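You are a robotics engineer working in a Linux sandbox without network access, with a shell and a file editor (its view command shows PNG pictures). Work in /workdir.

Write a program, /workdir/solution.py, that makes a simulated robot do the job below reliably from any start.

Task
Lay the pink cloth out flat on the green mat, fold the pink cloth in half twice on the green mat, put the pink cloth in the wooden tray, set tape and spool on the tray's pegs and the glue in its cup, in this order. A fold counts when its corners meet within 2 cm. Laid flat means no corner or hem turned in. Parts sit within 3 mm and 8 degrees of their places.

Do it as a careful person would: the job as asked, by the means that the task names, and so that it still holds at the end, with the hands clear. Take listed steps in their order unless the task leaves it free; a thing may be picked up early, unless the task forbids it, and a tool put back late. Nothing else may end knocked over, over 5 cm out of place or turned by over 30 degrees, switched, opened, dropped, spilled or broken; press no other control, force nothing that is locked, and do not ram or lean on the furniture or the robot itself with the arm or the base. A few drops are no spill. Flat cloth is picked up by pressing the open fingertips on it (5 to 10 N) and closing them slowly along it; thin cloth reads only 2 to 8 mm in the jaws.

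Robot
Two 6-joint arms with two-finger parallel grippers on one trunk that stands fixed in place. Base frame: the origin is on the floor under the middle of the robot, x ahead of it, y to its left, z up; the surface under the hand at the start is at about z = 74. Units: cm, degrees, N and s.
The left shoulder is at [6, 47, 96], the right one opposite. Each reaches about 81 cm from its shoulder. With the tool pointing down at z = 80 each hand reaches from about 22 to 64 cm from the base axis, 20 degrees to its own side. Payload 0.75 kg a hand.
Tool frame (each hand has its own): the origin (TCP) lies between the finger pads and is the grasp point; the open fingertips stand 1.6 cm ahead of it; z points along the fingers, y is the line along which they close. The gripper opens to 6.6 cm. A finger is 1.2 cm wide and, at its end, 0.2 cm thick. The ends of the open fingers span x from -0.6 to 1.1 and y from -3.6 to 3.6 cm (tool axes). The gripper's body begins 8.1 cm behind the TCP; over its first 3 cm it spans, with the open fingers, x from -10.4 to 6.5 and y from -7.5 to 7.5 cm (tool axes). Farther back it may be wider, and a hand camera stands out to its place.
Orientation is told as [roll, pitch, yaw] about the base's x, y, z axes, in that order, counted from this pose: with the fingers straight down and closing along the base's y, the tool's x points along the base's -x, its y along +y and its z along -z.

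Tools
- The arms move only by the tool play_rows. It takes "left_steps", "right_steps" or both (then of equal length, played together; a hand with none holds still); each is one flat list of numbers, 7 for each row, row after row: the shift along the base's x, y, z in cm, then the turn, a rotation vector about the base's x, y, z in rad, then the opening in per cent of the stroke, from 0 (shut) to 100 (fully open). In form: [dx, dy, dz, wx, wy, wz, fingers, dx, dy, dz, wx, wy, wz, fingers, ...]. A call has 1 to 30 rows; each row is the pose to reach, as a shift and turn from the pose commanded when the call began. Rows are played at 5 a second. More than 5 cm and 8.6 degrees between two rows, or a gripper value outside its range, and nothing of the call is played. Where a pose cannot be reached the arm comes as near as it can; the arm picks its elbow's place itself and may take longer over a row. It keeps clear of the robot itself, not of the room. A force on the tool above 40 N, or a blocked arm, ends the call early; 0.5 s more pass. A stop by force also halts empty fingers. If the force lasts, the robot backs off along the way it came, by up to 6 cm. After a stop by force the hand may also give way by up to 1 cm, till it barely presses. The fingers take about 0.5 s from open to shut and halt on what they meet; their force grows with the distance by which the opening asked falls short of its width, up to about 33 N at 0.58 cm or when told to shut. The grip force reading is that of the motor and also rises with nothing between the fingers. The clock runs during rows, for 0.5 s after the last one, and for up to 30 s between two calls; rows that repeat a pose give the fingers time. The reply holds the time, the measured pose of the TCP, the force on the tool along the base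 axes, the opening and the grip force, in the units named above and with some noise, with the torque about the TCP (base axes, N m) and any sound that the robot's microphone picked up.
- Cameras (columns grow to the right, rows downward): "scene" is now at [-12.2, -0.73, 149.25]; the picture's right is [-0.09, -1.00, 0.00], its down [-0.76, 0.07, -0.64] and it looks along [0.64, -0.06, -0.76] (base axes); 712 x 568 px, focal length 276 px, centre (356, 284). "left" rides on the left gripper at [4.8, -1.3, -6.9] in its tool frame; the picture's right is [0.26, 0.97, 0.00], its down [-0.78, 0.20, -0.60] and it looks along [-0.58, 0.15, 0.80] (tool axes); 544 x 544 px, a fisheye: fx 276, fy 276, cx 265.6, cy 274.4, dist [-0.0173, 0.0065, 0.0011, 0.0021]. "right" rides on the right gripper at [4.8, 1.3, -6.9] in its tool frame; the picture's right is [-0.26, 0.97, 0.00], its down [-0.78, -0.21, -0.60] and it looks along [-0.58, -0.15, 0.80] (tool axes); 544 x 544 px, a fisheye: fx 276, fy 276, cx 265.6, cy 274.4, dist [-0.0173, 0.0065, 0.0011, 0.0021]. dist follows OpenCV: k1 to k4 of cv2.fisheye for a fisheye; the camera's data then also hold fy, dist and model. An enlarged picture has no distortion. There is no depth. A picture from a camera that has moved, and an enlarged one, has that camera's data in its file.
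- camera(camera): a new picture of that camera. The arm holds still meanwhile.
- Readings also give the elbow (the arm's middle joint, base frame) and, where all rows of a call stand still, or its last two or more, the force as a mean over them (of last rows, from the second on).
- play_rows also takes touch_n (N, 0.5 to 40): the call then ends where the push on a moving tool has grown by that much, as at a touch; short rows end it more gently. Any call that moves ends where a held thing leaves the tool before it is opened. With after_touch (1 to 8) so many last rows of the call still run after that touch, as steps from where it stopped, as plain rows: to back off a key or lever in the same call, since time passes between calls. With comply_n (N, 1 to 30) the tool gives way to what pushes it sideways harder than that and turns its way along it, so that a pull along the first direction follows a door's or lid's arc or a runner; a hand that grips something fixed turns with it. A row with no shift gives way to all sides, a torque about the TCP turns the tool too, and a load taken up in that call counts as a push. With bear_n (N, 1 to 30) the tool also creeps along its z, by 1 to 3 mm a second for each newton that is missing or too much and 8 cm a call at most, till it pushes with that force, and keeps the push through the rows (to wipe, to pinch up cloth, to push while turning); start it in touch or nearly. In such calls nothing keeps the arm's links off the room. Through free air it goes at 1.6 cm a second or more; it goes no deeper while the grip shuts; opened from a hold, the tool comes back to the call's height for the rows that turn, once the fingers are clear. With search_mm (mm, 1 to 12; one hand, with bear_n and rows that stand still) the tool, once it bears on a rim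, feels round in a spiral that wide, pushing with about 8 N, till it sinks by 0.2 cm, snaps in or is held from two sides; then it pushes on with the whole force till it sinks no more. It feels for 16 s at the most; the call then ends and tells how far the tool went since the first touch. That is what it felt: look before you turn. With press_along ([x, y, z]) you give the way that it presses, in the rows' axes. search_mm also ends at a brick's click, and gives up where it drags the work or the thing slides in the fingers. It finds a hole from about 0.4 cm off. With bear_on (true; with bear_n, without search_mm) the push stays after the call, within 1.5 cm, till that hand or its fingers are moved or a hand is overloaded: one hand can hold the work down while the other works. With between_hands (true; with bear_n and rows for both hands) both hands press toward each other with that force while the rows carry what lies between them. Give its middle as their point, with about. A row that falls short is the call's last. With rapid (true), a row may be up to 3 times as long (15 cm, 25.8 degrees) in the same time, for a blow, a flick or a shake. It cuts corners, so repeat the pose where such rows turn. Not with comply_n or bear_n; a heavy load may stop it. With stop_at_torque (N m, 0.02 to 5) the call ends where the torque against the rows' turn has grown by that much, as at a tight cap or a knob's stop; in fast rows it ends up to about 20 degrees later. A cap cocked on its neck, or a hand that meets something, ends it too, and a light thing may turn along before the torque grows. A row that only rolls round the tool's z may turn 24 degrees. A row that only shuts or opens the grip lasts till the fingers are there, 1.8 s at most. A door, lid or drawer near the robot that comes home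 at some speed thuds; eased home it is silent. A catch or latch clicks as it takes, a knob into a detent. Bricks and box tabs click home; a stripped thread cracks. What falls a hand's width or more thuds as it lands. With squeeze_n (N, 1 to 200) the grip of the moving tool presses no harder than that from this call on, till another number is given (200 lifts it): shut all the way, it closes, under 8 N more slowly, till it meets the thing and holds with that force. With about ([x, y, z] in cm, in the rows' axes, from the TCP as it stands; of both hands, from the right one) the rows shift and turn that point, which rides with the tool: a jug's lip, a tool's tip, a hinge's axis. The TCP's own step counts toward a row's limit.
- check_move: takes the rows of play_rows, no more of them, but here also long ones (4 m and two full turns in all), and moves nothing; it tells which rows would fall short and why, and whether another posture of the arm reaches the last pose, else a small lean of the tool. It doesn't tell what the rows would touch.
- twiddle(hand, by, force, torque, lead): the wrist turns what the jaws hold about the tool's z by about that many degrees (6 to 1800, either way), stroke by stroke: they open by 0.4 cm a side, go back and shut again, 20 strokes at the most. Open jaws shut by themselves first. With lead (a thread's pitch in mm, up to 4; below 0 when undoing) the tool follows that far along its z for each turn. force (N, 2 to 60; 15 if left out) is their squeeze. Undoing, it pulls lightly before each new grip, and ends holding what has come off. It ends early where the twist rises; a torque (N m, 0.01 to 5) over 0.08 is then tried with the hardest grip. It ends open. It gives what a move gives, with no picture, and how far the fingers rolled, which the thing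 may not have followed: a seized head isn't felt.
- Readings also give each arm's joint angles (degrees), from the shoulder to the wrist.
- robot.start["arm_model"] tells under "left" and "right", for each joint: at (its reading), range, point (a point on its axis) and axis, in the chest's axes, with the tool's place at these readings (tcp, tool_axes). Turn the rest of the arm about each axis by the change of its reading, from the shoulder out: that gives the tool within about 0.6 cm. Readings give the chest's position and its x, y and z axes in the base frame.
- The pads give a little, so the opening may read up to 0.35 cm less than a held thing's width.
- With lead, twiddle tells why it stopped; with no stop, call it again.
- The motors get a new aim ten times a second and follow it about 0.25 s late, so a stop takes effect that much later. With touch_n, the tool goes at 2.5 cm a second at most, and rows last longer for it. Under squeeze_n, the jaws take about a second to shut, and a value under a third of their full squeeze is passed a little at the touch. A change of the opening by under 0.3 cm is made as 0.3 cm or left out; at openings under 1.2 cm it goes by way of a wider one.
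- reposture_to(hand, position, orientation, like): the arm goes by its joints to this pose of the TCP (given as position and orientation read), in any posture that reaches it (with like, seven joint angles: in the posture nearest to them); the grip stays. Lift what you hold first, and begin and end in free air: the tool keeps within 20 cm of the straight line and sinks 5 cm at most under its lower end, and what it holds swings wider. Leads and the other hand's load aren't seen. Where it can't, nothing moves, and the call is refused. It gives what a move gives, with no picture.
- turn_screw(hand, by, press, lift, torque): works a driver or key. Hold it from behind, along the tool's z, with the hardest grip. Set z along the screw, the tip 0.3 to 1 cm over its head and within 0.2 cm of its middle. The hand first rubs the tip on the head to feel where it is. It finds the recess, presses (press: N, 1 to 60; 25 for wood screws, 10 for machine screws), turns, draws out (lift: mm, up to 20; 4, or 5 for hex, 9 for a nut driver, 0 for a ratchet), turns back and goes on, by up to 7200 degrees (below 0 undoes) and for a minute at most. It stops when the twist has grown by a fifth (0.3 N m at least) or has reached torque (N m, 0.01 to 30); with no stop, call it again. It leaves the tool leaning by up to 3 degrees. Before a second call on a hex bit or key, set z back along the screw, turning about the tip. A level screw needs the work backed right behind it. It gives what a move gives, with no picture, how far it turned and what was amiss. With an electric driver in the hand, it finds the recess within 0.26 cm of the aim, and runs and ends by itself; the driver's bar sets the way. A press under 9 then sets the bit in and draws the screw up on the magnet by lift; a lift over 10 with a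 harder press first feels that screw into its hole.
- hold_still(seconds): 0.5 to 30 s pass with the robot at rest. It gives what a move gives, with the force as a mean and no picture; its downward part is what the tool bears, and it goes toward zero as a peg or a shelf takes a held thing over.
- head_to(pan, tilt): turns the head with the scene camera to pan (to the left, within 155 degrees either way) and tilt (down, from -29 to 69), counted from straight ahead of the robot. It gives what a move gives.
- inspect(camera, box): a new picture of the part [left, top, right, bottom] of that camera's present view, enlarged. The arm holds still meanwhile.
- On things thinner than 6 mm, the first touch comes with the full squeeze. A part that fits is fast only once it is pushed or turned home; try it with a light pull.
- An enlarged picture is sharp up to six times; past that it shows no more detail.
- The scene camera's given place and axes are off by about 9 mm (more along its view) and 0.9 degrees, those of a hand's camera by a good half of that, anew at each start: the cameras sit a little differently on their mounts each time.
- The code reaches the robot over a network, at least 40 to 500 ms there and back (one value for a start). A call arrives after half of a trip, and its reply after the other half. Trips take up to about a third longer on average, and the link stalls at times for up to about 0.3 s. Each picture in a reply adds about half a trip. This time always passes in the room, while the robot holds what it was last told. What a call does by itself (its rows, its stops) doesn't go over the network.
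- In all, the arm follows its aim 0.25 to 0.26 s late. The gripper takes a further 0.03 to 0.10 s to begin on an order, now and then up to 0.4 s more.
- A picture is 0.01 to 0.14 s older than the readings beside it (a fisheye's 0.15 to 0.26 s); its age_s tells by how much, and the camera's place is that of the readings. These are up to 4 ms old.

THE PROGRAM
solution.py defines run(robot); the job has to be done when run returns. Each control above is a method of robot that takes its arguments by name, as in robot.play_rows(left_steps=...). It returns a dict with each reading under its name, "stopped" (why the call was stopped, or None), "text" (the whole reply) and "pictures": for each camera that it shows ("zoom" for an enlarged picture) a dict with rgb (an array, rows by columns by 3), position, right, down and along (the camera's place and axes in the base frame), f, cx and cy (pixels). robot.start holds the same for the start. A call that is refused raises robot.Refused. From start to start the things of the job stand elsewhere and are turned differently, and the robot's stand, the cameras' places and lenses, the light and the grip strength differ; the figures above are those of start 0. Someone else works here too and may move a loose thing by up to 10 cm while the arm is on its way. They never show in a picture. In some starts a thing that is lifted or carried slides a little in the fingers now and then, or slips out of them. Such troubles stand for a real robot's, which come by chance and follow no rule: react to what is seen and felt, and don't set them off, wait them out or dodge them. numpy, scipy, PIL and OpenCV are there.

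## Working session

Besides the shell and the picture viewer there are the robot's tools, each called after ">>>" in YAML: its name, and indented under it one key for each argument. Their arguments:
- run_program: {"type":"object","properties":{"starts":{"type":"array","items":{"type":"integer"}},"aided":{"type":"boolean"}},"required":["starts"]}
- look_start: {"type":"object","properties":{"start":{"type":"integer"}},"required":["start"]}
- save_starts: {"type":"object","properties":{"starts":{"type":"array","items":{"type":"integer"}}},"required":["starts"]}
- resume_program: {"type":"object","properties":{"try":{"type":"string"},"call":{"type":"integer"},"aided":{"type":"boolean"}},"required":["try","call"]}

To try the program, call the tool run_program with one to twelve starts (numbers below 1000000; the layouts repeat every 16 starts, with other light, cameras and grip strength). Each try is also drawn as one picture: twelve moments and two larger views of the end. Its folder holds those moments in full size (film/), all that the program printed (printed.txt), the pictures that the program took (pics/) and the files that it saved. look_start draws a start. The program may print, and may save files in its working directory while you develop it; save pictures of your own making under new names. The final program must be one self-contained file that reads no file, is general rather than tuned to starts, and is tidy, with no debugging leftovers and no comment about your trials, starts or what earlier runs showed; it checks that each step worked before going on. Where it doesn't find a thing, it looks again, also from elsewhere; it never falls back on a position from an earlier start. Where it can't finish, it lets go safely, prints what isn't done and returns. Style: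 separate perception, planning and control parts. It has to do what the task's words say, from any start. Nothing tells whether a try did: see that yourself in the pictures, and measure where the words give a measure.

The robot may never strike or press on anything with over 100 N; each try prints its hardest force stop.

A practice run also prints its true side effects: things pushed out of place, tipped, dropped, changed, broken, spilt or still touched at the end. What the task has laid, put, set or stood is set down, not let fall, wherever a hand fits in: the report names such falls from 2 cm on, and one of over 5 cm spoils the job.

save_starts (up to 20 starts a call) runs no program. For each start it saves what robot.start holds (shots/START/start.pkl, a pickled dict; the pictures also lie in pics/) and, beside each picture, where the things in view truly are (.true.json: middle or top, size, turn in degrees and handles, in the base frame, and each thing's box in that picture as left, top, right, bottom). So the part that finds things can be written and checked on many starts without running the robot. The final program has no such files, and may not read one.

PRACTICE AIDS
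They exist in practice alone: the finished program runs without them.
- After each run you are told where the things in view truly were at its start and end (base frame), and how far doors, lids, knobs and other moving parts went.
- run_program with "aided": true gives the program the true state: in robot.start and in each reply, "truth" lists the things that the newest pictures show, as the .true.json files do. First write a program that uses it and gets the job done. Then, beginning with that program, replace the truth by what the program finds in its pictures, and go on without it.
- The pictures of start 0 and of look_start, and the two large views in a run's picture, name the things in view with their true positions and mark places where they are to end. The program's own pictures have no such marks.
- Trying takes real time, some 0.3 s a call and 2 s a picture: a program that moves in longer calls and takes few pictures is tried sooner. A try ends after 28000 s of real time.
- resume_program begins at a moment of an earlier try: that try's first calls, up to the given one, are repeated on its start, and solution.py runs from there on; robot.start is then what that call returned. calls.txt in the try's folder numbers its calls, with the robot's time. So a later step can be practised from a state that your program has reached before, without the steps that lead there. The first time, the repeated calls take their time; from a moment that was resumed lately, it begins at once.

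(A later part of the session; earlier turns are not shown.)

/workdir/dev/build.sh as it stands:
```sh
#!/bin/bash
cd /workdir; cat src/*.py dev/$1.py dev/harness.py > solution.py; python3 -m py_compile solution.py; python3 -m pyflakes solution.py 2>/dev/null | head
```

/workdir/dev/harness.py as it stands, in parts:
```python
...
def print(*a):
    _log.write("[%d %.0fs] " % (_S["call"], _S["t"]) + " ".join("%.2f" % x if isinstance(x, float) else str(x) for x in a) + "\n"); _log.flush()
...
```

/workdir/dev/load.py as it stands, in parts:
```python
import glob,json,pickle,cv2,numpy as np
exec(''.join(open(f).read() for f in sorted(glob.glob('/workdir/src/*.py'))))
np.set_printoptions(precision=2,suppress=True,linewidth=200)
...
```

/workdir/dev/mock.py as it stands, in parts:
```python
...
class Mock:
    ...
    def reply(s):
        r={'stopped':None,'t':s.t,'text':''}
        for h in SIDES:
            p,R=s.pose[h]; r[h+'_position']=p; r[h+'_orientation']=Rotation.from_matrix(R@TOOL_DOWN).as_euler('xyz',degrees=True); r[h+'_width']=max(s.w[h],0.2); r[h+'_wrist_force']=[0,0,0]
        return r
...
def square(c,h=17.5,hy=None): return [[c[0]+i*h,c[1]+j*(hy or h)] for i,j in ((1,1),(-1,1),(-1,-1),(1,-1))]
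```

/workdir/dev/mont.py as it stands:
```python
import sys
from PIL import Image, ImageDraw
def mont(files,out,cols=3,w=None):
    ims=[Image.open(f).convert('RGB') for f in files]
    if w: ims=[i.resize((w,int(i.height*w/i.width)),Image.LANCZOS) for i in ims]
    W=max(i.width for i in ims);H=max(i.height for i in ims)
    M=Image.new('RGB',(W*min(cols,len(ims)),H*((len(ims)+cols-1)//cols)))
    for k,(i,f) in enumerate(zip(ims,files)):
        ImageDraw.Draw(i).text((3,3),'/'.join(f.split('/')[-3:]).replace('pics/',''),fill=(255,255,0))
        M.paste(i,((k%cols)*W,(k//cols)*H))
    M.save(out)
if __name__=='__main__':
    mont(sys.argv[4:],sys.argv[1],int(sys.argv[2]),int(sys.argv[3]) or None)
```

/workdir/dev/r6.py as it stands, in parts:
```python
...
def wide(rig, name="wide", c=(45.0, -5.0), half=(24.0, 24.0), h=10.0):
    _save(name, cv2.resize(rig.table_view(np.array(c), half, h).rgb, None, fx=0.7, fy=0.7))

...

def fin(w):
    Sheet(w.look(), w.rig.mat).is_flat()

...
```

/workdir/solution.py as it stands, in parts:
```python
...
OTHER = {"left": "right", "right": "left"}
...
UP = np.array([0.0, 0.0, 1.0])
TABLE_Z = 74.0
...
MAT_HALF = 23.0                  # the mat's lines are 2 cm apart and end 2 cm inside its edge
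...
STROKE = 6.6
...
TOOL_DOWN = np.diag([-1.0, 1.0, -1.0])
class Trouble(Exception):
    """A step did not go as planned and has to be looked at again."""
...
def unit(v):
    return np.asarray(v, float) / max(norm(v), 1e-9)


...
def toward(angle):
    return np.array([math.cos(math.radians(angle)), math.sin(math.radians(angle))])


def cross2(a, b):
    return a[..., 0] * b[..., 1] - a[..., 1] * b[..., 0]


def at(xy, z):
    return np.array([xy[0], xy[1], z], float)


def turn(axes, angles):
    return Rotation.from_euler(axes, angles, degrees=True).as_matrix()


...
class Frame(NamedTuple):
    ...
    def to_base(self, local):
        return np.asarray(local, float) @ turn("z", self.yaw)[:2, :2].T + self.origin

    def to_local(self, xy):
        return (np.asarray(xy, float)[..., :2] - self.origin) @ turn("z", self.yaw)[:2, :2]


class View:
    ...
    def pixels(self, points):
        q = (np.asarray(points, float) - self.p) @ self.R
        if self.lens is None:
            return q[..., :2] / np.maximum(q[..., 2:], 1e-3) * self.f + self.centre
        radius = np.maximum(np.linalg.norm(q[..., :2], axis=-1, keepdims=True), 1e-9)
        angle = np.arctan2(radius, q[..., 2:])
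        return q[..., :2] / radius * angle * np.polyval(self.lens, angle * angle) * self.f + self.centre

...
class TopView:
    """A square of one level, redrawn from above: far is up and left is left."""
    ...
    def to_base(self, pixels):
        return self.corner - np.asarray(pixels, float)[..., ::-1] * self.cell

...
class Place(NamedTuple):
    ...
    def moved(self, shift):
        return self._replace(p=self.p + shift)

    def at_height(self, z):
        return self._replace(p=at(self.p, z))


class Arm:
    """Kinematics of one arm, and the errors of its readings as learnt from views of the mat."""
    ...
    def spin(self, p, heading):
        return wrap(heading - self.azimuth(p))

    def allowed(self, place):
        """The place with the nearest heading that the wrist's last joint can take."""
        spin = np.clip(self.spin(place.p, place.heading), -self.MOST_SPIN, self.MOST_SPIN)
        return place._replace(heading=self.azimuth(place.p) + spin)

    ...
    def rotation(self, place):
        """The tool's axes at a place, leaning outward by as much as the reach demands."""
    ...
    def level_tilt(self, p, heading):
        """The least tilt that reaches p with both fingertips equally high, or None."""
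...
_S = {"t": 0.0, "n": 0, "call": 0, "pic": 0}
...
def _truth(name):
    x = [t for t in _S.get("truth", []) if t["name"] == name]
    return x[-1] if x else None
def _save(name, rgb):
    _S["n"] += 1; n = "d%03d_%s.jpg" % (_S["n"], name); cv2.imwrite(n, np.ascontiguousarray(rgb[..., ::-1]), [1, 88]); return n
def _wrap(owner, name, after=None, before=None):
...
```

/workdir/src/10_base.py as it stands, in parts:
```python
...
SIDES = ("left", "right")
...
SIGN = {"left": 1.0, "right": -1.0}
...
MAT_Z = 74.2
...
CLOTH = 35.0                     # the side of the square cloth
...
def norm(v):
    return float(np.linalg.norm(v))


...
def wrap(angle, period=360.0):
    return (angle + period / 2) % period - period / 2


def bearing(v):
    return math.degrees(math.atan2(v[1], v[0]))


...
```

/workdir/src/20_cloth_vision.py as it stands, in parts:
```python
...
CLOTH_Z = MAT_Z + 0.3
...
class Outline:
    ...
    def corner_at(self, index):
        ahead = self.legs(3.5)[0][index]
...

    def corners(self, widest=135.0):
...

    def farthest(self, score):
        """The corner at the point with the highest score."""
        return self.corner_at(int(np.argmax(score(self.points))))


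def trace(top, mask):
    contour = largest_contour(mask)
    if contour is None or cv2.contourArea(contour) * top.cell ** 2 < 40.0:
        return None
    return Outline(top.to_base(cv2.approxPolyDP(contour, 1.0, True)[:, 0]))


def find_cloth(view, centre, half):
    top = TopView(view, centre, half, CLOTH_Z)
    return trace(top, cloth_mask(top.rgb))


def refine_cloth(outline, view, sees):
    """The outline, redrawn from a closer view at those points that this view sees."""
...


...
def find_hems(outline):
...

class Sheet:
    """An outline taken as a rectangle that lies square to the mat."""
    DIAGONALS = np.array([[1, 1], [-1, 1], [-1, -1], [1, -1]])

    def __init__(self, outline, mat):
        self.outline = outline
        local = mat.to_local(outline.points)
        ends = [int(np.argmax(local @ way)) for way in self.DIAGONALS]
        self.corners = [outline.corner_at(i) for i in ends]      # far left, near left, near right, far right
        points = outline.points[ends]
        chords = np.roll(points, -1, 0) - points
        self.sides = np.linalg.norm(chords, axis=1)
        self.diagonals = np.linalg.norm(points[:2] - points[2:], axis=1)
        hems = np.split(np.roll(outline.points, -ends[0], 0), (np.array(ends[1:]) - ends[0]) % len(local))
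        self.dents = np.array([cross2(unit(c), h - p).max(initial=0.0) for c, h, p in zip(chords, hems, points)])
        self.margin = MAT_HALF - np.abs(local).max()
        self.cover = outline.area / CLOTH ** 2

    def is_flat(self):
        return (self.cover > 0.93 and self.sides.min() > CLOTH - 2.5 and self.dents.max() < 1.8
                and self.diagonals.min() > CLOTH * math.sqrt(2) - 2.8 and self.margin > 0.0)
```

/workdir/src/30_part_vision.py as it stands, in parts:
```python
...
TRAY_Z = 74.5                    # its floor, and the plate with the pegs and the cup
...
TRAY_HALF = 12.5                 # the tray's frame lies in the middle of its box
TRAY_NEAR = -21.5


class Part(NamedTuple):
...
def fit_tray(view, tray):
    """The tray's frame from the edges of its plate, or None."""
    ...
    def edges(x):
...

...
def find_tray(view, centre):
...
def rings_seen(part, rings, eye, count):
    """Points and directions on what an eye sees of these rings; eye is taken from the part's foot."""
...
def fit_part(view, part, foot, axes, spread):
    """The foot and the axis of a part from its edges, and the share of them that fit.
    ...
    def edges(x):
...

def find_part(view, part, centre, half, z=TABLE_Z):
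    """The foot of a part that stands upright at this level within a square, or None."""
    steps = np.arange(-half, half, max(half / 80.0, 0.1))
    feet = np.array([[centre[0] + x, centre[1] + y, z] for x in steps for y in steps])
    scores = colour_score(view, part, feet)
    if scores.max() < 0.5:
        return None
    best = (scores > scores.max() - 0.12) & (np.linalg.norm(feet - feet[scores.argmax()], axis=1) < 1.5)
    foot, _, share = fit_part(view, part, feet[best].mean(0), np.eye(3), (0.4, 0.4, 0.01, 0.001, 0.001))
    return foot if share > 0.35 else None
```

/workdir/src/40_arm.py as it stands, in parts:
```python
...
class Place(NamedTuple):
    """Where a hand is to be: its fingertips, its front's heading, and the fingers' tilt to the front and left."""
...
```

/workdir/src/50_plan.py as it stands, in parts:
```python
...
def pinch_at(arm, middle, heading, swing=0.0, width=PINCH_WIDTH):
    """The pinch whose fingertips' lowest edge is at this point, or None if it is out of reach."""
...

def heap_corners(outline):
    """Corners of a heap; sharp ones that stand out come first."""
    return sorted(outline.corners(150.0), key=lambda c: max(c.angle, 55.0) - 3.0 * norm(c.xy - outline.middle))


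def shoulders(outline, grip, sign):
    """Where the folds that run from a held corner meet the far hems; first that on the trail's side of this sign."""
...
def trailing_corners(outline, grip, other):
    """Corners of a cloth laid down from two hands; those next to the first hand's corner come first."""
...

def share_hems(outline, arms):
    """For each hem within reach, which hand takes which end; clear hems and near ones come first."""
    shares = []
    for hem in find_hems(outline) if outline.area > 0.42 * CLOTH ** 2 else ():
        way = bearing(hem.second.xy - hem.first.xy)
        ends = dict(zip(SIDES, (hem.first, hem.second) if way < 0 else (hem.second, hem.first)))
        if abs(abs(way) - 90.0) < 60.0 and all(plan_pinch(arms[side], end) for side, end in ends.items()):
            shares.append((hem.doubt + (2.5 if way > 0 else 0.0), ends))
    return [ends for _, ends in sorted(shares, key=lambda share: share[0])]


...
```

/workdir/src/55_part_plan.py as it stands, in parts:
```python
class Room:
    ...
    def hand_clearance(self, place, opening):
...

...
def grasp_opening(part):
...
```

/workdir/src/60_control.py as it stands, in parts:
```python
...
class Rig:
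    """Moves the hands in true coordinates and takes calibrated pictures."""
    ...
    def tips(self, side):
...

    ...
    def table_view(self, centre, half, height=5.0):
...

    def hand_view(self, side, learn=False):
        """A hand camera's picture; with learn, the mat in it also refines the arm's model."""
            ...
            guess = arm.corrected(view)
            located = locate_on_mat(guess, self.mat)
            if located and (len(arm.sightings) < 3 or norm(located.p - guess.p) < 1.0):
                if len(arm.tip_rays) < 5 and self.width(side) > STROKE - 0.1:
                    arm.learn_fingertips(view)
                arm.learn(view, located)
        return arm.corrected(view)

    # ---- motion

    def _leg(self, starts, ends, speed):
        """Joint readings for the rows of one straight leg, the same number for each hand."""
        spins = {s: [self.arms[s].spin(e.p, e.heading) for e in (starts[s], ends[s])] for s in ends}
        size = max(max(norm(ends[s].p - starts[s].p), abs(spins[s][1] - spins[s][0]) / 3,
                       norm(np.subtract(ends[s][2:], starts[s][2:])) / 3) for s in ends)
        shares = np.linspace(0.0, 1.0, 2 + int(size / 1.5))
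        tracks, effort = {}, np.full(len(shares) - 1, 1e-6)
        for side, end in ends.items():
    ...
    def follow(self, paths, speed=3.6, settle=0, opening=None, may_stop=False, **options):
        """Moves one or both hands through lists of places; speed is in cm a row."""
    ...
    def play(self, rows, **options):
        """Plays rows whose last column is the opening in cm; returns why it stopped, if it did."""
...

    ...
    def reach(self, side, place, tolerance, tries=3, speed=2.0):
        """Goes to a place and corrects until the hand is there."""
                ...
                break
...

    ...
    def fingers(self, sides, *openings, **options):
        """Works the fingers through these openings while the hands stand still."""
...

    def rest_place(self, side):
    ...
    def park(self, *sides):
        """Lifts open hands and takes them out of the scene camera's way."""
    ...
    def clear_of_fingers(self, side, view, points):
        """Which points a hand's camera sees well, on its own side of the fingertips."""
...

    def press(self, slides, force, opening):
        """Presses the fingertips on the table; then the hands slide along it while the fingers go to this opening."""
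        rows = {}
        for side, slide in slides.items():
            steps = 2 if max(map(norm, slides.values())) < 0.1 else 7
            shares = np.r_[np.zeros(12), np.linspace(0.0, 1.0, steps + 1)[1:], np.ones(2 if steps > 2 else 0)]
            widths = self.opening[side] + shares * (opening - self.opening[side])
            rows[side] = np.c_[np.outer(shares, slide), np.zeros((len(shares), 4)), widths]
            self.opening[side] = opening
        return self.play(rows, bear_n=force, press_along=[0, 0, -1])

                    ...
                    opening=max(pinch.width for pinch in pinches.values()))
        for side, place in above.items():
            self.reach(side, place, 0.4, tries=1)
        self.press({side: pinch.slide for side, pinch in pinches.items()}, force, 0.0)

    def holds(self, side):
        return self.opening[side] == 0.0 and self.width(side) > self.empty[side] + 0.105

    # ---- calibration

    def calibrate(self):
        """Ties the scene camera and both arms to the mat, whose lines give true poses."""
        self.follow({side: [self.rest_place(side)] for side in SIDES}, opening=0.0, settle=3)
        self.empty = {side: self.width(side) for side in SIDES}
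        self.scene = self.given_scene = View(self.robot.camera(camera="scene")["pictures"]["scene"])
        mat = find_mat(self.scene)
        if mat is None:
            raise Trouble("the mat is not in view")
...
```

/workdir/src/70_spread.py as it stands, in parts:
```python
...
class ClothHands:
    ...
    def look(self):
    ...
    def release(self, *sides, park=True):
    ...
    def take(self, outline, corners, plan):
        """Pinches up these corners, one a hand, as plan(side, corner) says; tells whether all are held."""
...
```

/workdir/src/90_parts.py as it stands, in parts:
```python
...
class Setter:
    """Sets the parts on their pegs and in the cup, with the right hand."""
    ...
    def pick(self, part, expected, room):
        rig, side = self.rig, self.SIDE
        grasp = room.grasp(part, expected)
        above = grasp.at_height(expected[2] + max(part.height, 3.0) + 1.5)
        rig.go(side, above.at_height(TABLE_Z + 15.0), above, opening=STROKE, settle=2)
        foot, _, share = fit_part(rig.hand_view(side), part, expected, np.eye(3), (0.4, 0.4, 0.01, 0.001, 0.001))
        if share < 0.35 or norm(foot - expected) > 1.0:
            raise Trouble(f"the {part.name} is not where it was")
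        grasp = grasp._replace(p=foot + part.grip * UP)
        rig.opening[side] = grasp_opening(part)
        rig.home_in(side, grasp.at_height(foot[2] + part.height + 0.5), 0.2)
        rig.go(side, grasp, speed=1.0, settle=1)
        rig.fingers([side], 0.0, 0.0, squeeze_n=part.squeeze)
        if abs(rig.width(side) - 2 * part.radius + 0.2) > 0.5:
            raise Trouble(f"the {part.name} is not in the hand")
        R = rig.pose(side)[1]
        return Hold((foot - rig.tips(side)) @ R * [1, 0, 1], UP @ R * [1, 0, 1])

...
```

```bash
cd /workdir; python3 - <<'EOF'
s=open('dev/r6.py').read()
s=s.replace("def fin(w):","""def relay3(w, kind, size=4.2, xn=30.0, y=-3.0, x0=74.0, zl=2.5, pics=False, speed=2.5, tilt=30.0, slide=0.3):
    rig = w.rig; o = w.look(); sh = Sheet(o, rig.mat); sh.is_flat(); ends = {"left": sh.corners[1], "right": sh.corners[2]}; print("RELAY", kind, size)
    def plan(s, c):
        arm = rig.arms[s]
        if kind in ("planar", "tip"):
            width = size + 0.8; swing = -SIGN[s] * 90 if kind == "planar" else SIGN[s] * 90
            return pinch_at(arm, c.xy + c.inward * (width / 2 - 0.8), bearing(c.inward) + swing, swing, width)._replace(slide=c.inward * width * slide)
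        return pinch_at(arm, c.xy + c.inward * (size / 2 + 1.2), bearing(c.inward), 0, size)
    if not w.take(o, ends, plan): w.release(*SIDES); return
    span = norm(rig.tips("left") - rig.tips("right")); g = (size / 2 + 1.2 if kind == "diag" else size) * 0.707; L = CLOTH - g; print("span %.1f" % span)
    span = CLOTH - 2 * (size * 0.707 + 0.85) + 1.0 if kind == "diag" else CLOTH - 2 * g + 0.5
    picked = dict(rig.aim)
    def places(x, yy, z, u=1.0):
        hang = {"planar": (90.0, tilt), "tip": (-45.0, 0.0), "diag": (0.0, 0.0)}[kind]
        return {s: Place(np.array([x, yy + SIGN[s] * span / 2, MAT_Z + z]), picked[s].heading + u * wrap(-SIGN[s] * hang[0] - picked[s].heading), u * hang[1]) for s in SIDES}
    def go(*steps, **k): rig.follow({s: [x[s] for x in steps] for s in SIDES}, **k)
    m = (rig.tips("left") + rig.tips("right")) / 2
    go(places(m[0] + 2, m[1], 12, 0.3), places(45, y, L + 3), settle=2 * pics)
    if pics: wide(rig, c=(45, -5), half=(10, 22), h=35.0)
    x1 = xn + g
    go(places(x0, 0.0, L + 2.5), settle=4)
    go(places(x0 - 2, 0.0, L - 1.0), places(x1 + 10, y, zl + 4.0, 0.6), places(x1, y, zl, 0.0), speed=speed)
    if pics: wide(rig)
    if kind == "diag":
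        go(places(x1 - 1, y, 0.8, 0.0), speed=1.0)
        rig.press({s: np.array([-2.0, SIGN[s] * 1.5]) for s in SIDES}, 3.0, size)
    else:
        rig.play({s: [[-3 * u, SIGN[s] * 3 * u, 0, 0, 0, 0, wd] for u, wd in ((0.1, 1.0), (0.3, 2.5), (0.6, 4.0), (1.0, 4.0))] for s in SIDES})
        for s in SIDES: rig.opening[s] = 4.0
    w.grips.clear(); rig.park(*SIDES)

def fin(w):""")
open('dev/r6.py','w').write(s)
EOF
dev/build.sh r6; printf 'relay3(w,"planar",pics=True),relay3(w,"tip",pics=True),relay3(w,"diag",4.5,pics=True),fin(w)' > dev/queue
```

```text
(no output)
```

>>> resume_program:
  try: "009_start7"
  call: 59
  aided: true

```text
start 7: the program ran to its end; ended at 253 s after 39 calls; force stops 0; side effects: none; picture: runs/048_start7/film.png
truly, at the start (base frame, cm): pink cloth middle [47.5, 32.1, 76.5], its own corners [[36.7, 33.5, 74.3], [43.6, 27.7, 74.1], [43.6, 23.8, 74.6], [50.9, 37.3, 74.1]], 20% lying open; green mat top [49.0, -10.0, 74.2], turned -90.0 degrees; wooden tray top [56.0, -47.0, 74.5], turned -90.0 degrees; narrow green tape roll middle [29.9, -39.7, 74.8], turned -175.0 degrees; copper wire spool middle [30.6, -46.9, 76.0], turned 172.0 degrees; small white glue bottle middle [30.0, -54.9, 78.7], turned -167.0 degrees; wooden tray middle [51.5, -47.0, 75.7], turned -90.0 degrees
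truly, at the end (base frame, cm): pink cloth middle [46.5, -5.3, 74.4], its own corners [[63.7, 13.1, 74.5], [63.5, -22.4, 74.3], [29.9, -23.0, 75.8], [29.1, 10.4, 74.3]], 94% lying open; green mat top [49.0, -10.0, 74.2], turned -90.0 degrees; wooden tray top [56.0, -47.0, 74.5], turned -90.0 degrees; narrow green tape roll middle [29.9, -39.7, 74.8], turned -175.0 degrees; copper wire spool middle [30.6, -46.9, 76.0], turned 172.0 degrees; small white glue bottle middle [30.0, -54.9, 78.7], turned -167.0 degrees; wooden tray middle [51.5, -47.0, 75.7], turned -90.0 degrees
```

```bash
cd /workdir; cut -c1-200 runs/048_start7/log.txt; python3 dev/mont.py /tmp/m.png 5 300 $(ls runs/048_start7/d*.jpg | tail -n +2)
```

```text
[1 163s] relay3(w,"planar",pics=True),relay3(w,"tip",pics=True),relay3(w,"diag",4.5,pics=True),fin(w)
[2 163s]   look d001_scene.jpg cover 0.97 [[62.1, 11.6, 74.7], [60.3, -21.9, 74.3], [27.6, -23.8, 74.7], [26.6, 10.9, 74.3]] 0.96
[2 163s]   flat? True cover 0.967 sides [35.29 34.04 33.11 34.44] diag [48.77 47.99] dents [0.01 0.76 0.45 0.21] margin 0.5 hems [2.0, 2.9, 5.3, 5.8]
[2 163s] RELAY planar 4.20
[7 177s]   pinch left [27.42 10.99] head -135 tilt 0 swing -90.00 err [ 0.29 -0.74  0.11] roll 0.0 w 0.21 F [-3.5, 4.0, 8.3]
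[7 177s]   pinch right [ 28.83 -20.66] head 132 tilt 0 swing 90.00 err [0.34 0.74 0.15] roll 0.0 w 0.16 F [-4.5, -4.4, 6.8]
[8 178s]   take [('left', array([26.2 , 12.15]), 97), ('right', array([ 27.7 , -21.86]), 84)] -> True [0.21, 0.16]
[8 178s] span 29.9
[16 199s]   look d006_scene.jpg cover 0.96 [[66.2, 11.4, 74.7], [63.7, -23.9, 74.3], [29.6, -21.3, 75.6], [31.3, 11.8, 74.3]] 0.98
[16 199s]   flat? False cover 0.964 sides [34.81 33.07 32.3  34.89] diag [48.25 47.21] dents [0.   0.   0.22 0.36] margin 0.5 hems [2.8, 4.9]
[16 199s] RELAY tip 4.20
[21 211s]   pinch left [32.42 12.49] head 31 tilt 0 swing 90.00 err [ 0.6  -0.65  0.1 ] roll -0.4 w 0.18 F [-4.2, 3.8, 9.2]
[21 211s]   pinch right [ 30.78 -18.6 ] head -52 tilt 0 swing -90.00 err [0.84 0.64 0.15] roll -0.1 w 0.42 F [-5.1, -3.4, 9.2]
[22 212s]   take [('left', array([30.79, 13.19]), 122), ('right', array([ 30.37, -19.87]), 96)] -> True [0.18, 0.16]
[22 212s] span 29.6
[30 230s]   look d011_scene.jpg cover 0.99 [[65.5, 12.4, 74.8], [64.9, -22.8, 74.3], [29.8, -22.9, 75.1], [30.6, 11.5, 74.3]] 0.99
[30 230s]   flat? True cover 0.989 sides [34.72 33.94 33.82 34.65] diag [49.43 47.51] dents [0.   0.   0.16 0.24] margin 0.7 hems [2.5, 3.5]
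[30 230s] RELAY diag 4.50
[35 246s]   pinch left [32.66 10.57] head -41 tilt 0 swing 0 err [-0.06  0.37  0.11] roll -0.4 w 0.18 F [-1.8, 3.4, 8.9]
[35 246s]   pinch right [ 32.28 -18.56] head 46 tilt 0 swing 0 err [ 0.11 -0.27  0.13] roll 0.4 w 0.23 F [0.0, 0.7, 10.1]
[36 248s]   take [('left', array([30.11, 12.81]), 118), ('right', array([ 30.24, -21.14]), 97)] -> False [0.0, 0.23]
[39 252s]   look d014_scene.jpg cover 0.94 [[63.7, 13.1, 74.5], [63.5, -22.4, 74.3], [29.9, -23.0, 75.8], [29.1, 10.4, 74.3]] 0.94
[39 252s]   flat? False cover 0.936 sides [34.39 33.18 32.08 35.  ] diag [48.55 46.61] dents [0.   0.28 0.8  0.18] margin -0.1 hems [2.4, 2.5, 4.7, 6.6]
[39 252s] real time 142
```

View /tmp/m.png

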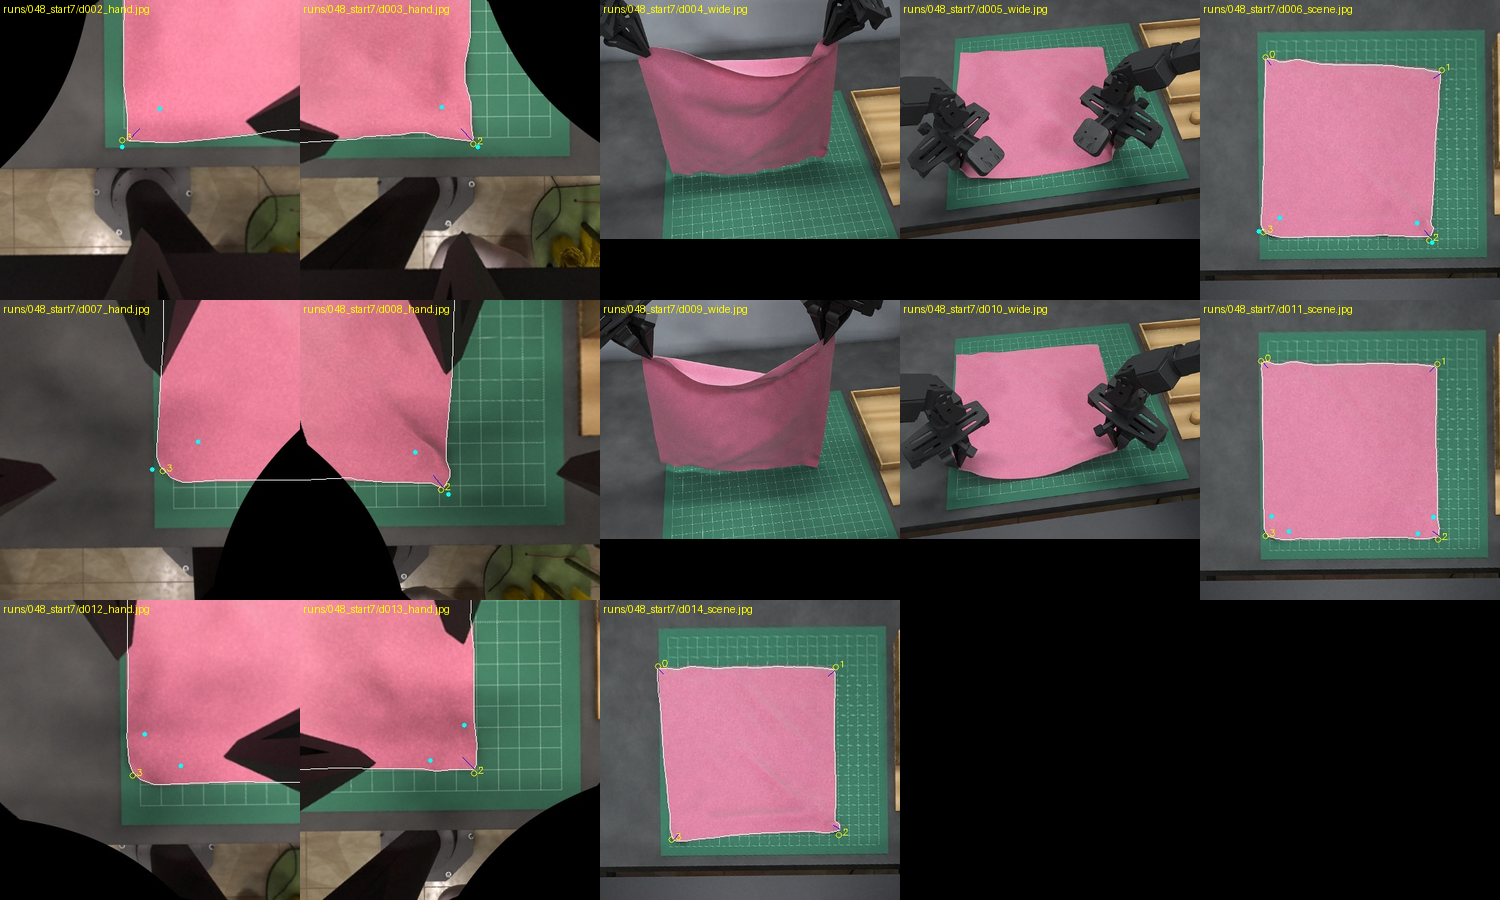

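```bash
cd /workdir; for r in 038 041; do echo == $r; cut -c1-210 runs/${r}_start7/log.txt; done; grep -h "scoop\|STOP" runs/02[0-9]_start7/log.txt runs/03[0-9]_start7/log.txt runs/040_start7/log.txt | cut -c1-170; python3 dev/mont.py /tmp/m.png 5 300 $(ls runs/038_start7/d*.jpg runs/041_start7/d*.jpg)
```

```text
== 038
[1 204s] fold2(w, h=6.0, skew=0.0, drag=10.0, end=(40.0, -14.0), stretch=0.8, top=16.5)
[2 204s]   look d001_scene.jpg cover 0.50 [[31.1, 11.5, 74.3], [32.0, -23.7, 75.3], [31.5, -24.2, 75.5], [31.1, 11.1, 74.4]] 0.51
[6 220s]   pinch right [47.2 -4.4] head 1 tilt 2 swing 0 err [-0.   0.2 -0.1] roll 0.3 w 0.31 F [-6.5, -5.5, 8.6]
[7 222s] 0.31
[8 222s]   look d002_scene.jpg cover 0.47 [[33.8, 10.7, 74.3], [34.0, -23.4, 75.3], [33.6, -23.8, 75.5], [33.8, 10.3, 74.4]] 0.46
[8 222s]    GAPS  {'21': 0.6, '30': 0.4}
[8 222s] mid [33.8 -5. ] [47.  -4.8]
[13 232s] left err [ 0.  -0.1  0.3]
[14 235s] width 0.29
[14 235s] corner distances [17.7 16.4 16.8 17.3]
[15 239s] [0.29, 0.31]
[16 239s]    GAPS  {'10': 2.4, '20': 3.1, '21': 2.0, '30': 3.6, '31': 5.6, '32': 6.1}
[23 254s]   look d004_scene.jpg cover 0.25 [[37.8, 2.5, 74.3], [37.5, 2.0, 74.3], [36.8, 0.8, 74.3], [37.7, 2.0, 74.5]] 0.27
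[23 254s]    GAPS  {'10': 0.6, '20': 2.0, '21': 1.4, '30': 0.5, '31': 0.3, '32': 1.5}
[24 254s] real time 120
== 041
[1 256s] carry(w, z=17.0)
[2 256s]   look d001_scene.jpg cover 0.25 [[37.8, 2.5, 74.3], [37.5, 2.0, 74.3], [36.8, 0.8, 74.3], [37.7, 2.0, 74.5]] 0.27
[2 256s]    GAPS  {'10': 0.6, '20': 2.0, '21': 1.4, '30': 0.5, '31': 0.3, '32': 1.5}
[5 265s]    STOP stopped in row 18 (right hand): the force on the tool passed its limit at 40 N (the readings are from after the stop); the commanded pose is now the measured one
[5 265s] scoop [ 1.2  1.3 -0.7] [3.0, 1.2, 0.2]
[7 267s] width 0.26
[8 268s] width 0.26
[9 268s]    GAPS  {'10': 0.5, '20': 1.9, '21': 1.4, '30': 0.5, '31': 0.3, '32': 1.5}
[11 274s]    GAPS  {'10': 1.3, '20': 4.5, '21': 3.1, '30': 0.4, '31': 1.1, '32': 4.2}
[13 279s]    GAPS  {'10': 0.1, '20': 1.9, '21': 2.0, '30': 0.6, '31': 0.7, '32': 1.6}
[19 288s]    GAPS  {'10': 0.0, '20': 1.8, '21': 1.8, '30': 0.7, '31': 0.7, '32': 1.4}
[19 288s] real time 82
[12 240s]    STOP stopped in row 27 (left hand): the arm was blocked (hand on the other arm); the commanded pose is now the measured one
[11 224s]    STOP stopped in row 14 (right hand): the held thing left the tool; the commanded pose is now the measured one
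[9 220s]    STOP stopped in row 14 (right hand): the held thing left the tool; the commanded pose is now the measured one
[1 204s] scoop(w,48.0)
[6 215s]    STOP stopped in row 19 (right hand): the force on the tool passed its limit at 40 N (the readings are from after the stop); the commanded pose is now the meas
[1 204s] scoop(w,25.0)
[7 216s] scoop [-0.6  3.7 -0.3] [-3.0, -1.2, 1.2]
[7 216s] scoop [-0.7  3.9 -0.6] [-4.5, -1.8, 3.7]
[5 258s] scoop [ 0.4  4.2 -0.7] [-5.4, -9.0, 8.6]
[7 265s]    STOP stopped in row 2 (right hand): the held thing left the tool; the commanded pose is now the measured one
[5 258s] scoop [ 0.1  2.3 -0.7] [-5.2, -8.7, 8.5]
[21 212s] scoop [ 3.8 -0.1 -0.8] [-4.8, -7.8, 6.9]
[7 212s] scoop [ 3.7 -0.  -0.8] [-7.4, -9.8, 11.2]
[20 232s]    STOP stopped in row 2 (left hand): the held thing left the tool; the commanded pose is now the measured one
[5 265s]    STOP stopped in row 18 (right hand): the force on the tool passed its limit at 40 N (the readings are from after the stop); the commanded pose is now the meas
[5 265s] scoop [ 1.2  1.3 -0.7] [2.2, 0.6, 1.8]
```

View /tmp/m.png

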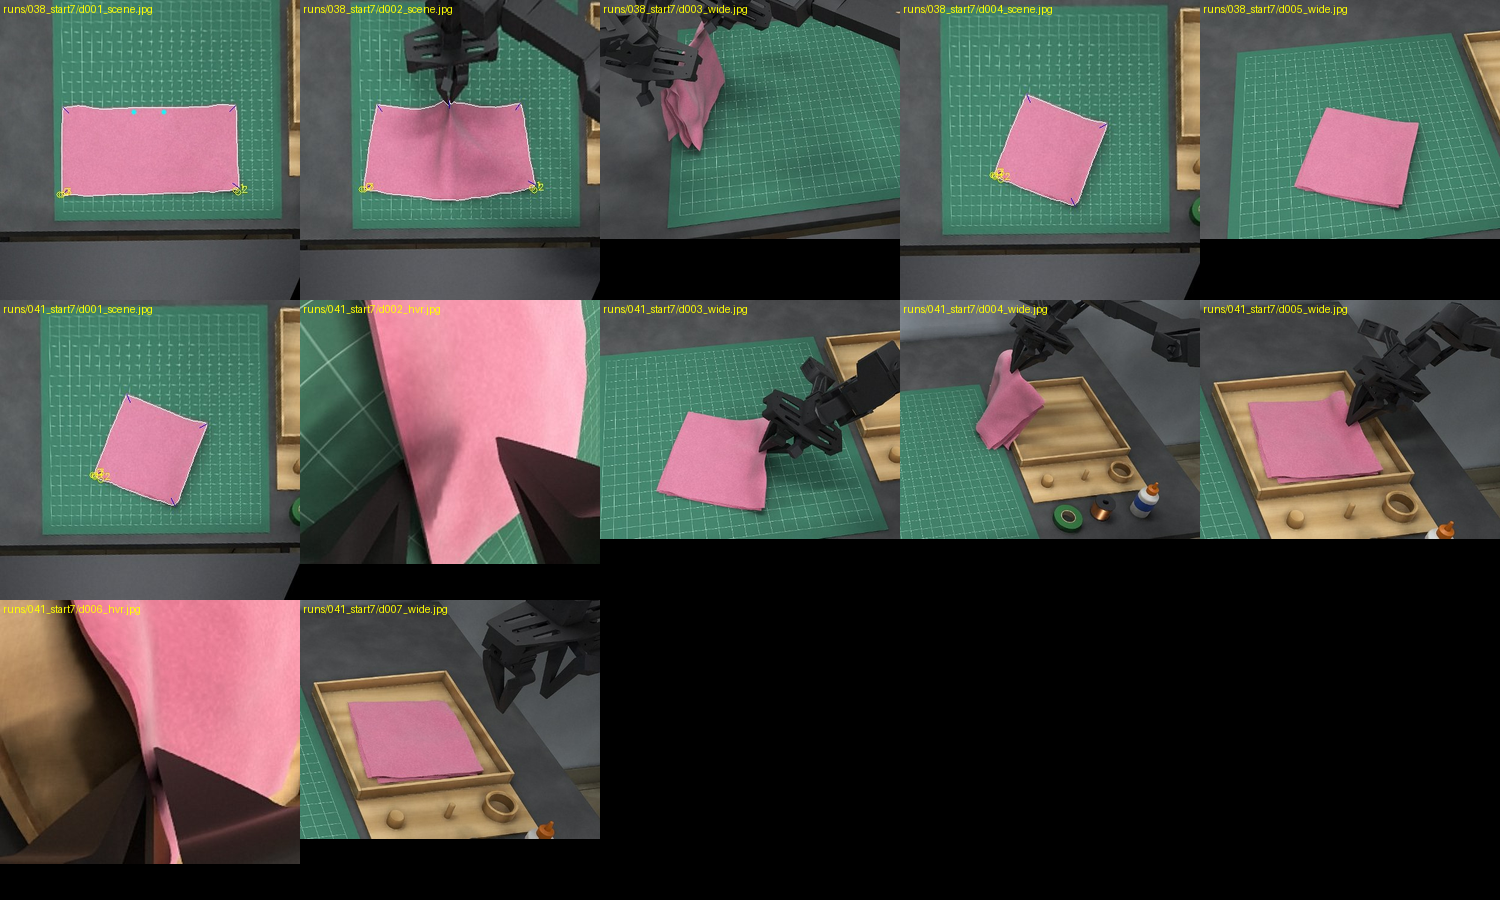

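```bash
cd /workdir; mkdir -p old; cp -r src old/src_044; python3 - <<'EOF'
import re
def sub(path, old, new, count=1):
    s=open(path).read(); assert old in s, (path, old[:50]); open(path,'w').write(s.replace(old,new,count))

# ---- perception
s=open('src/20_cloth_vision.py').read()
s=s[:s.index('class Sheet:')]+'''def hem_line(hem):
    """A point on a hem near its start, and the hem's direction; the corners themselves may be curled."""
    n = len(hem)
    if n < 40:
        return None
    return np.median(hem[12:min(45, n // 2)], 0), unit(hem[-n // 4:-n // 10].mean(0) - hem[n // 10:n // 4].mean(0))


def crossing(first, second, default):
    if first is None or second is None or abs(cross2(first[1], second[1])) < 0.5:
        return default
    return first[0] + first[1] * cross2(second[0] - first[0], second[1]) / cross2(first[1], second[1])


class Sheet:
    """An outline taken as a rectangle: its corners are far left, near left, near right and far right."""
    DIAGONALS = np.array([[1, 1], [-1, 1], [-1, -1], [1, -1]])

    def __init__(self, outline, frame):
        self.outline = outline
        local = frame.to_local(outline.points)
        ends = np.array([np.argmax(local @ way) for way in self.DIAGONALS])
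        hems = np.split(np.roll(outline.points, -ends[0], 0), (ends[1:] - ends[0]) % len(local))
        self.corners = np.array([crossing(hem_line(hems[k - 1][::-1]), hem_line(hems[k]), outline.points[ends[k]])
                                 for k in range(4)])
        chords = np.roll(self.corners, -1, 0) - self.corners
        self.middles = self.corners + chords / 2                  # left, near, right, far
        self.inwards = np.array([toward(bearing(chord) + 90.0) for chord in chords])
        self.sides = np.linalg.norm(chords, axis=1)
        self.diagonals = np.linalg.norm(self.corners[:2] - self.corners[2:], axis=1)
        self.chamfers = np.array([-outline.depth(corner) for corner in self.corners])
        self.dents = np.array([((hem[15:-15] - middle) @ inward).max(initial=0.0)
                               for hem, middle, inward in zip(hems, self.middles, self.inwards)])
        self.extent = np.abs(local).max()
        self.cover = outline.area / CLOTH ** 2

    def edge_middle(self, k):
        """The point of the outline half way between two corners."""
        offsets = self.outline.points - self.middles[k]
        score = np.abs(cross2(self.inwards[k], offsets)) + 0.1 * np.abs(offsets @ self.inwards[k])
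        return self.middles[k] + self.inwards[k] * (offsets[score.argmin()] @ self.inwards[k])

    def flaw_as_open(self):
        """The worst departure from an open, flat cloth; up to 1 is good."""
        return max((1.0 - self.cover) / 0.05, (CLOTH - self.sides.min()) / 1.3, self.dents.max() / 1.3,
                   (CLOTH * math.sqrt(2) - self.diagonals.min()) / 1.8, self.chamfers.max() / 1.4)

    def flaw_as_folded(self, folds):
        """The worst departure from a cloth folded this often; a layer that misses its mate makes a side longer."""
        excess = self.sides - ([CLOTH / 2, CLOTH, CLOTH / 2, CLOTH] if folds == 1 else CLOTH / 2)
        return max(excess.max() / 1.0, -excess.min() / 1.8, abs(self.diagonals[0] - self.diagonals[1]) / 2.5,
                   self.dents.max() / 1.5, self.chamfers.max() / 1.8, abs(self.cover * 2 ** folds - 1.0) / 0.09)
'''
open('src/20_cloth_vision.py','w').write(s)

# ---- planning
s=open('src/50_plan.py').read()
head='''

# ======================================================================== planning: cloth

class Style(NamedTuple):
    """A way to pinch at a corner: the fingers' opening, and the hand's headings less the corner's bisector."""
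    width: float
    swings: tuple
    both_on_cloth: bool


ALONG_HEMS = Style(6.0, (0, 20, -20, 45, -45, 180, 135, -135, 90, -90), True)
ACROSS_EDGE = Style(6.0, (90, -90, 70, -70, 110, -110), False)
AT_TIP = Style(5.0, ACROSS_EDGE.swings, False)


class Pinch(NamedTuple):
    """Fingertips pressed on the cloth round a point; the hand slides along while they shut.

    swing is the hand's heading less the direction in which the cloth leaves it, and inset the
    length of each hem that the grip takes up.
    """
    place: Place
    middle: np.ndarray
    width: float
    swing: float = 0.0
    inset: float = 0.0
    slide: np.ndarray = np.zeros(2)


def pinch_at(arm, middle, heading, width=6.0):
    """The pinch whose fingertips' lowest edge is at this point, or None if it is out of reach."""
    tilt = arm.level_tilt(at(middle, MAT_Z + 3.0), heading)
    if tilt is None or abs(arm.spin(middle, heading)) > Arm.MOST_SPIN:
        return None
    edge = turn("ZY", [heading, -tilt]) @ TOOL_DOWN @ [0.55 * np.clip(tilt / 6.0, -1.0, 1.0), 0.0, 0.0]
    return Pinch(Place(at(middle, MAT_Z) - edge, heading, tilt), middle, width)


def plan_pinch(arm, corner, style):
    """The best pinch next to a corner, or None.

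    The fingers close across the corner's bisector with both tips on the cloth, or along it
    with the outer tip just off the cloth.
    """
    half_angle = math.radians(np.clip(corner.angle, 70.0, 140.0) / 2)
    options = []
    for rank, swing in enumerate(style.swings):
        along, across = np.abs(toward(swing))[::-1] * style.width / 2
        if style.both_on_cloth:
            depth = along + across / math.tan(half_angle) + 0.85 / math.sin(half_angle)
            slide = np.zeros(2)
        else:
            depth, slide = along - 0.8, 0.3 * style.width * corner.inward
        pinch = pinch_at(arm, corner.xy + depth * corner.inward, bearing(corner.inward) + swing, style.width)
        if pinch:
            cost = 10.0 * (rank // 2) + abs(pinch.place.tilt) + abs(wrap(pinch.place.heading)) / 20.0
            inset = (depth + along + across) / math.sqrt(2)
            options.append((cost, rank, pinch._replace(swing=swing, inset=inset, slide=slide)))
    return min(options)[2] if options else None


'''
body=s[s.index('def heap_corners'):s.index('def share_hems')]
tail='''def share_hems(outline, arms, avoid=None):
    """For each hem within reach, which hand takes which end.

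    Clear hems and near ones come first, and one that faces the bearing to avoid comes later.
    """
    shares = []
    for hem in find_hems(outline) if outline.area > 0.55 * CLOTH ** 2 else ():
        facing = wrap(bearing(hem.second.xy - hem.first.xy) - 90.0)
        ends = dict(zip(SIDES, (hem.second, hem.first) if abs(facing) < 50.0 else (hem.first, hem.second)))
        if all(plan_pinch(arms[side], end, AT_TIP) for side, end in ends.items()):
            avoided = avoid is not None and abs(wrap(facing - avoid)) < 45.0
            shares.append((hem.doubt + 1.5 * (abs(facing) < 135.0) + 2.0 * avoided, ends))
    return [ends for _, ends in sorted(shares, key=lambda share: share[0])]


def spot_on_mat(mat, handy, half_size):
    """The middle, nearest to a handy point, for a thing that is to lie well within the mat."""
    room = MAT_HALF - 2.5 - np.asarray(half_size)
    return mat.to_base(np.clip(mat.to_local(handy), -room, room))


def scoop_place(arm, point, inward, roll, width):
    """The hand, leaning back, with its lower fingertip just over the table before this point of an edge."""
    place = Place(at(point - 1.3 * inward, MAT_Z + 0.7), bearing(inward) - 90.0, 0.0, roll)
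    R = arm.rotation(place)
    return place.moved(R[:, 1] * np.sign(R[2, 1]) * width / 2 + 0.6 * abs(R[2, 0]) * UP)
'''
open('src/50_plan.py','w').write(head+body+tail)
s=open('src/55_part_plan.py').read()
open('src/55_part_plan.py','w').write('\n\n# ======================================================================== planning: parts\n\n'+s.lstrip('\n'))

# ---- control
s=open('src/60_control.py').read()
a,b=s.index('    def press(self'),s.index('    def holds(self')
s=s[:a]+'''    def press(self, slides, force, opening=None):
        """Presses the fingertips on the table; then the hands slide along it while the fingers go to this opening."""
        steps = 2 if max(map(norm, slides.values())) < 0.1 else 7
        shares = np.r_[np.zeros(12), np.linspace(0.0, 1.0, steps + 1)[1:], np.ones(2 if steps > 2 else 0)]
        rows = {}
        for side, slide in slides.items():
            before = self.opening[side]
            self.opening[side] = before if opening is None else opening
            widths = before + shares * (self.opening[side] - before)
            rows[side] = np.c_[np.outer(shares, slide), np.zeros((len(shares), 4)), widths]
        return self.play(rows, bear_n=force, press_along=[0, 0, -1])

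    def pinch(self, pinches, force=6.0, exact=False):
        """Presses the open fingertips on the cloth and shuts them along it.

        With exact, the hands first set down again until the fingertips stand just where they should.
        """
        above = {}
        for side, pinch in pinches.items():
            radial = pinch.middle - self.arms[side].shoulder[:2]
            drift = unit(radial) * np.interp(norm(radial), (30.0, 48.0), (0.0, 0.35))
            above[side] = pinch.place.moved(at(-drift, 0.6))
            self.opening[side] = pinch.width
        for _ in range(4):
            self.follow({s: [p.moved(3.0 * UP), p] for s, p in above.items()}, speed=2.0, settle=1)
            if not exact:
                for side, place in above.items():
                    self.reach(side, place, 0.4, tries=1)
                break
            self.press({side: np.zeros(2) for side in above}, force)
            misses = {side: (self.tips(side) - pinches[side].place.p)[:2] for side in above}
            above = {side: place.moved(at(-0.85 * misses[side], 0.0)) for side, place in above.items()
                     if norm(misses[side]) > 0.45 or abs(misses[side] @ toward(place.heading + 90.0)) > 0.15}
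            if not above:
                break
        self.press({side: pinch.slide for side, pinch in pinches.items()}, force, 0.0)

'''+s[b:]
open('src/60_control.py','w').write(s)
EOF
cat > src/70_spread.py <<'EOF'


# ======================================================================== the job: cloth

class ClothHands:
    """Finds the cloth, pinches it up and lets go of it."""

    def __init__(self, rig):
        self.rig = rig
        self.grips = {}

    def holding(self):
        return [side for side in SIDES if self.rig.holds(side)]

    def look(self):
        """The cloth's outline; where it is missing or cut off, the free hands leave and the view widens."""
        rig, centre = self.rig, np.array([47.0, 12.0])
        outline = find_cloth(rig.table_view(centre, (27.0, 48.0)), centre, 60.0)
        if outline is None or np.abs(outline.points - centre)[:, 1].max() > 47.0:
            rig.park(*[side for side in SIDES if side not in self.holding()])
            outline = find_cloth(rig.table_view(centre * [1, 0], (40.0, 75.0)), centre * [1, 0], 75.0)
        if outline is None:
            raise Trouble("the cloth is not in view")
        return outline

    def look_closely(self, outline, spots):
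        """For each hand, the outline with the part about its spot as that hand's camera sees it."""
        views = self.rig.look_closely(spots)
        return {side: refine_cloth(outline, view, lambda p: self.rig.clear_of_fingers(side, view, p))
                for side, view in views.items()}

    def release(self, *sides, park=True):
        if sides:
            self.rig.fingers(sides, ALONG_HEMS.width)
            if park:
                self.rig.park(*sides)

    def put_down(self):
        """Lowers whatever the hands still hold, and lets go of it."""
        rig, held = self.rig, self.holding()
        if any(rig.tips(side)[2] > MAT_Z + 5.0 for side in held):
            rig.follow({side: [rig.place(side).at_height(MAT_Z + 4.0)] for side in held}, may_stop=True)
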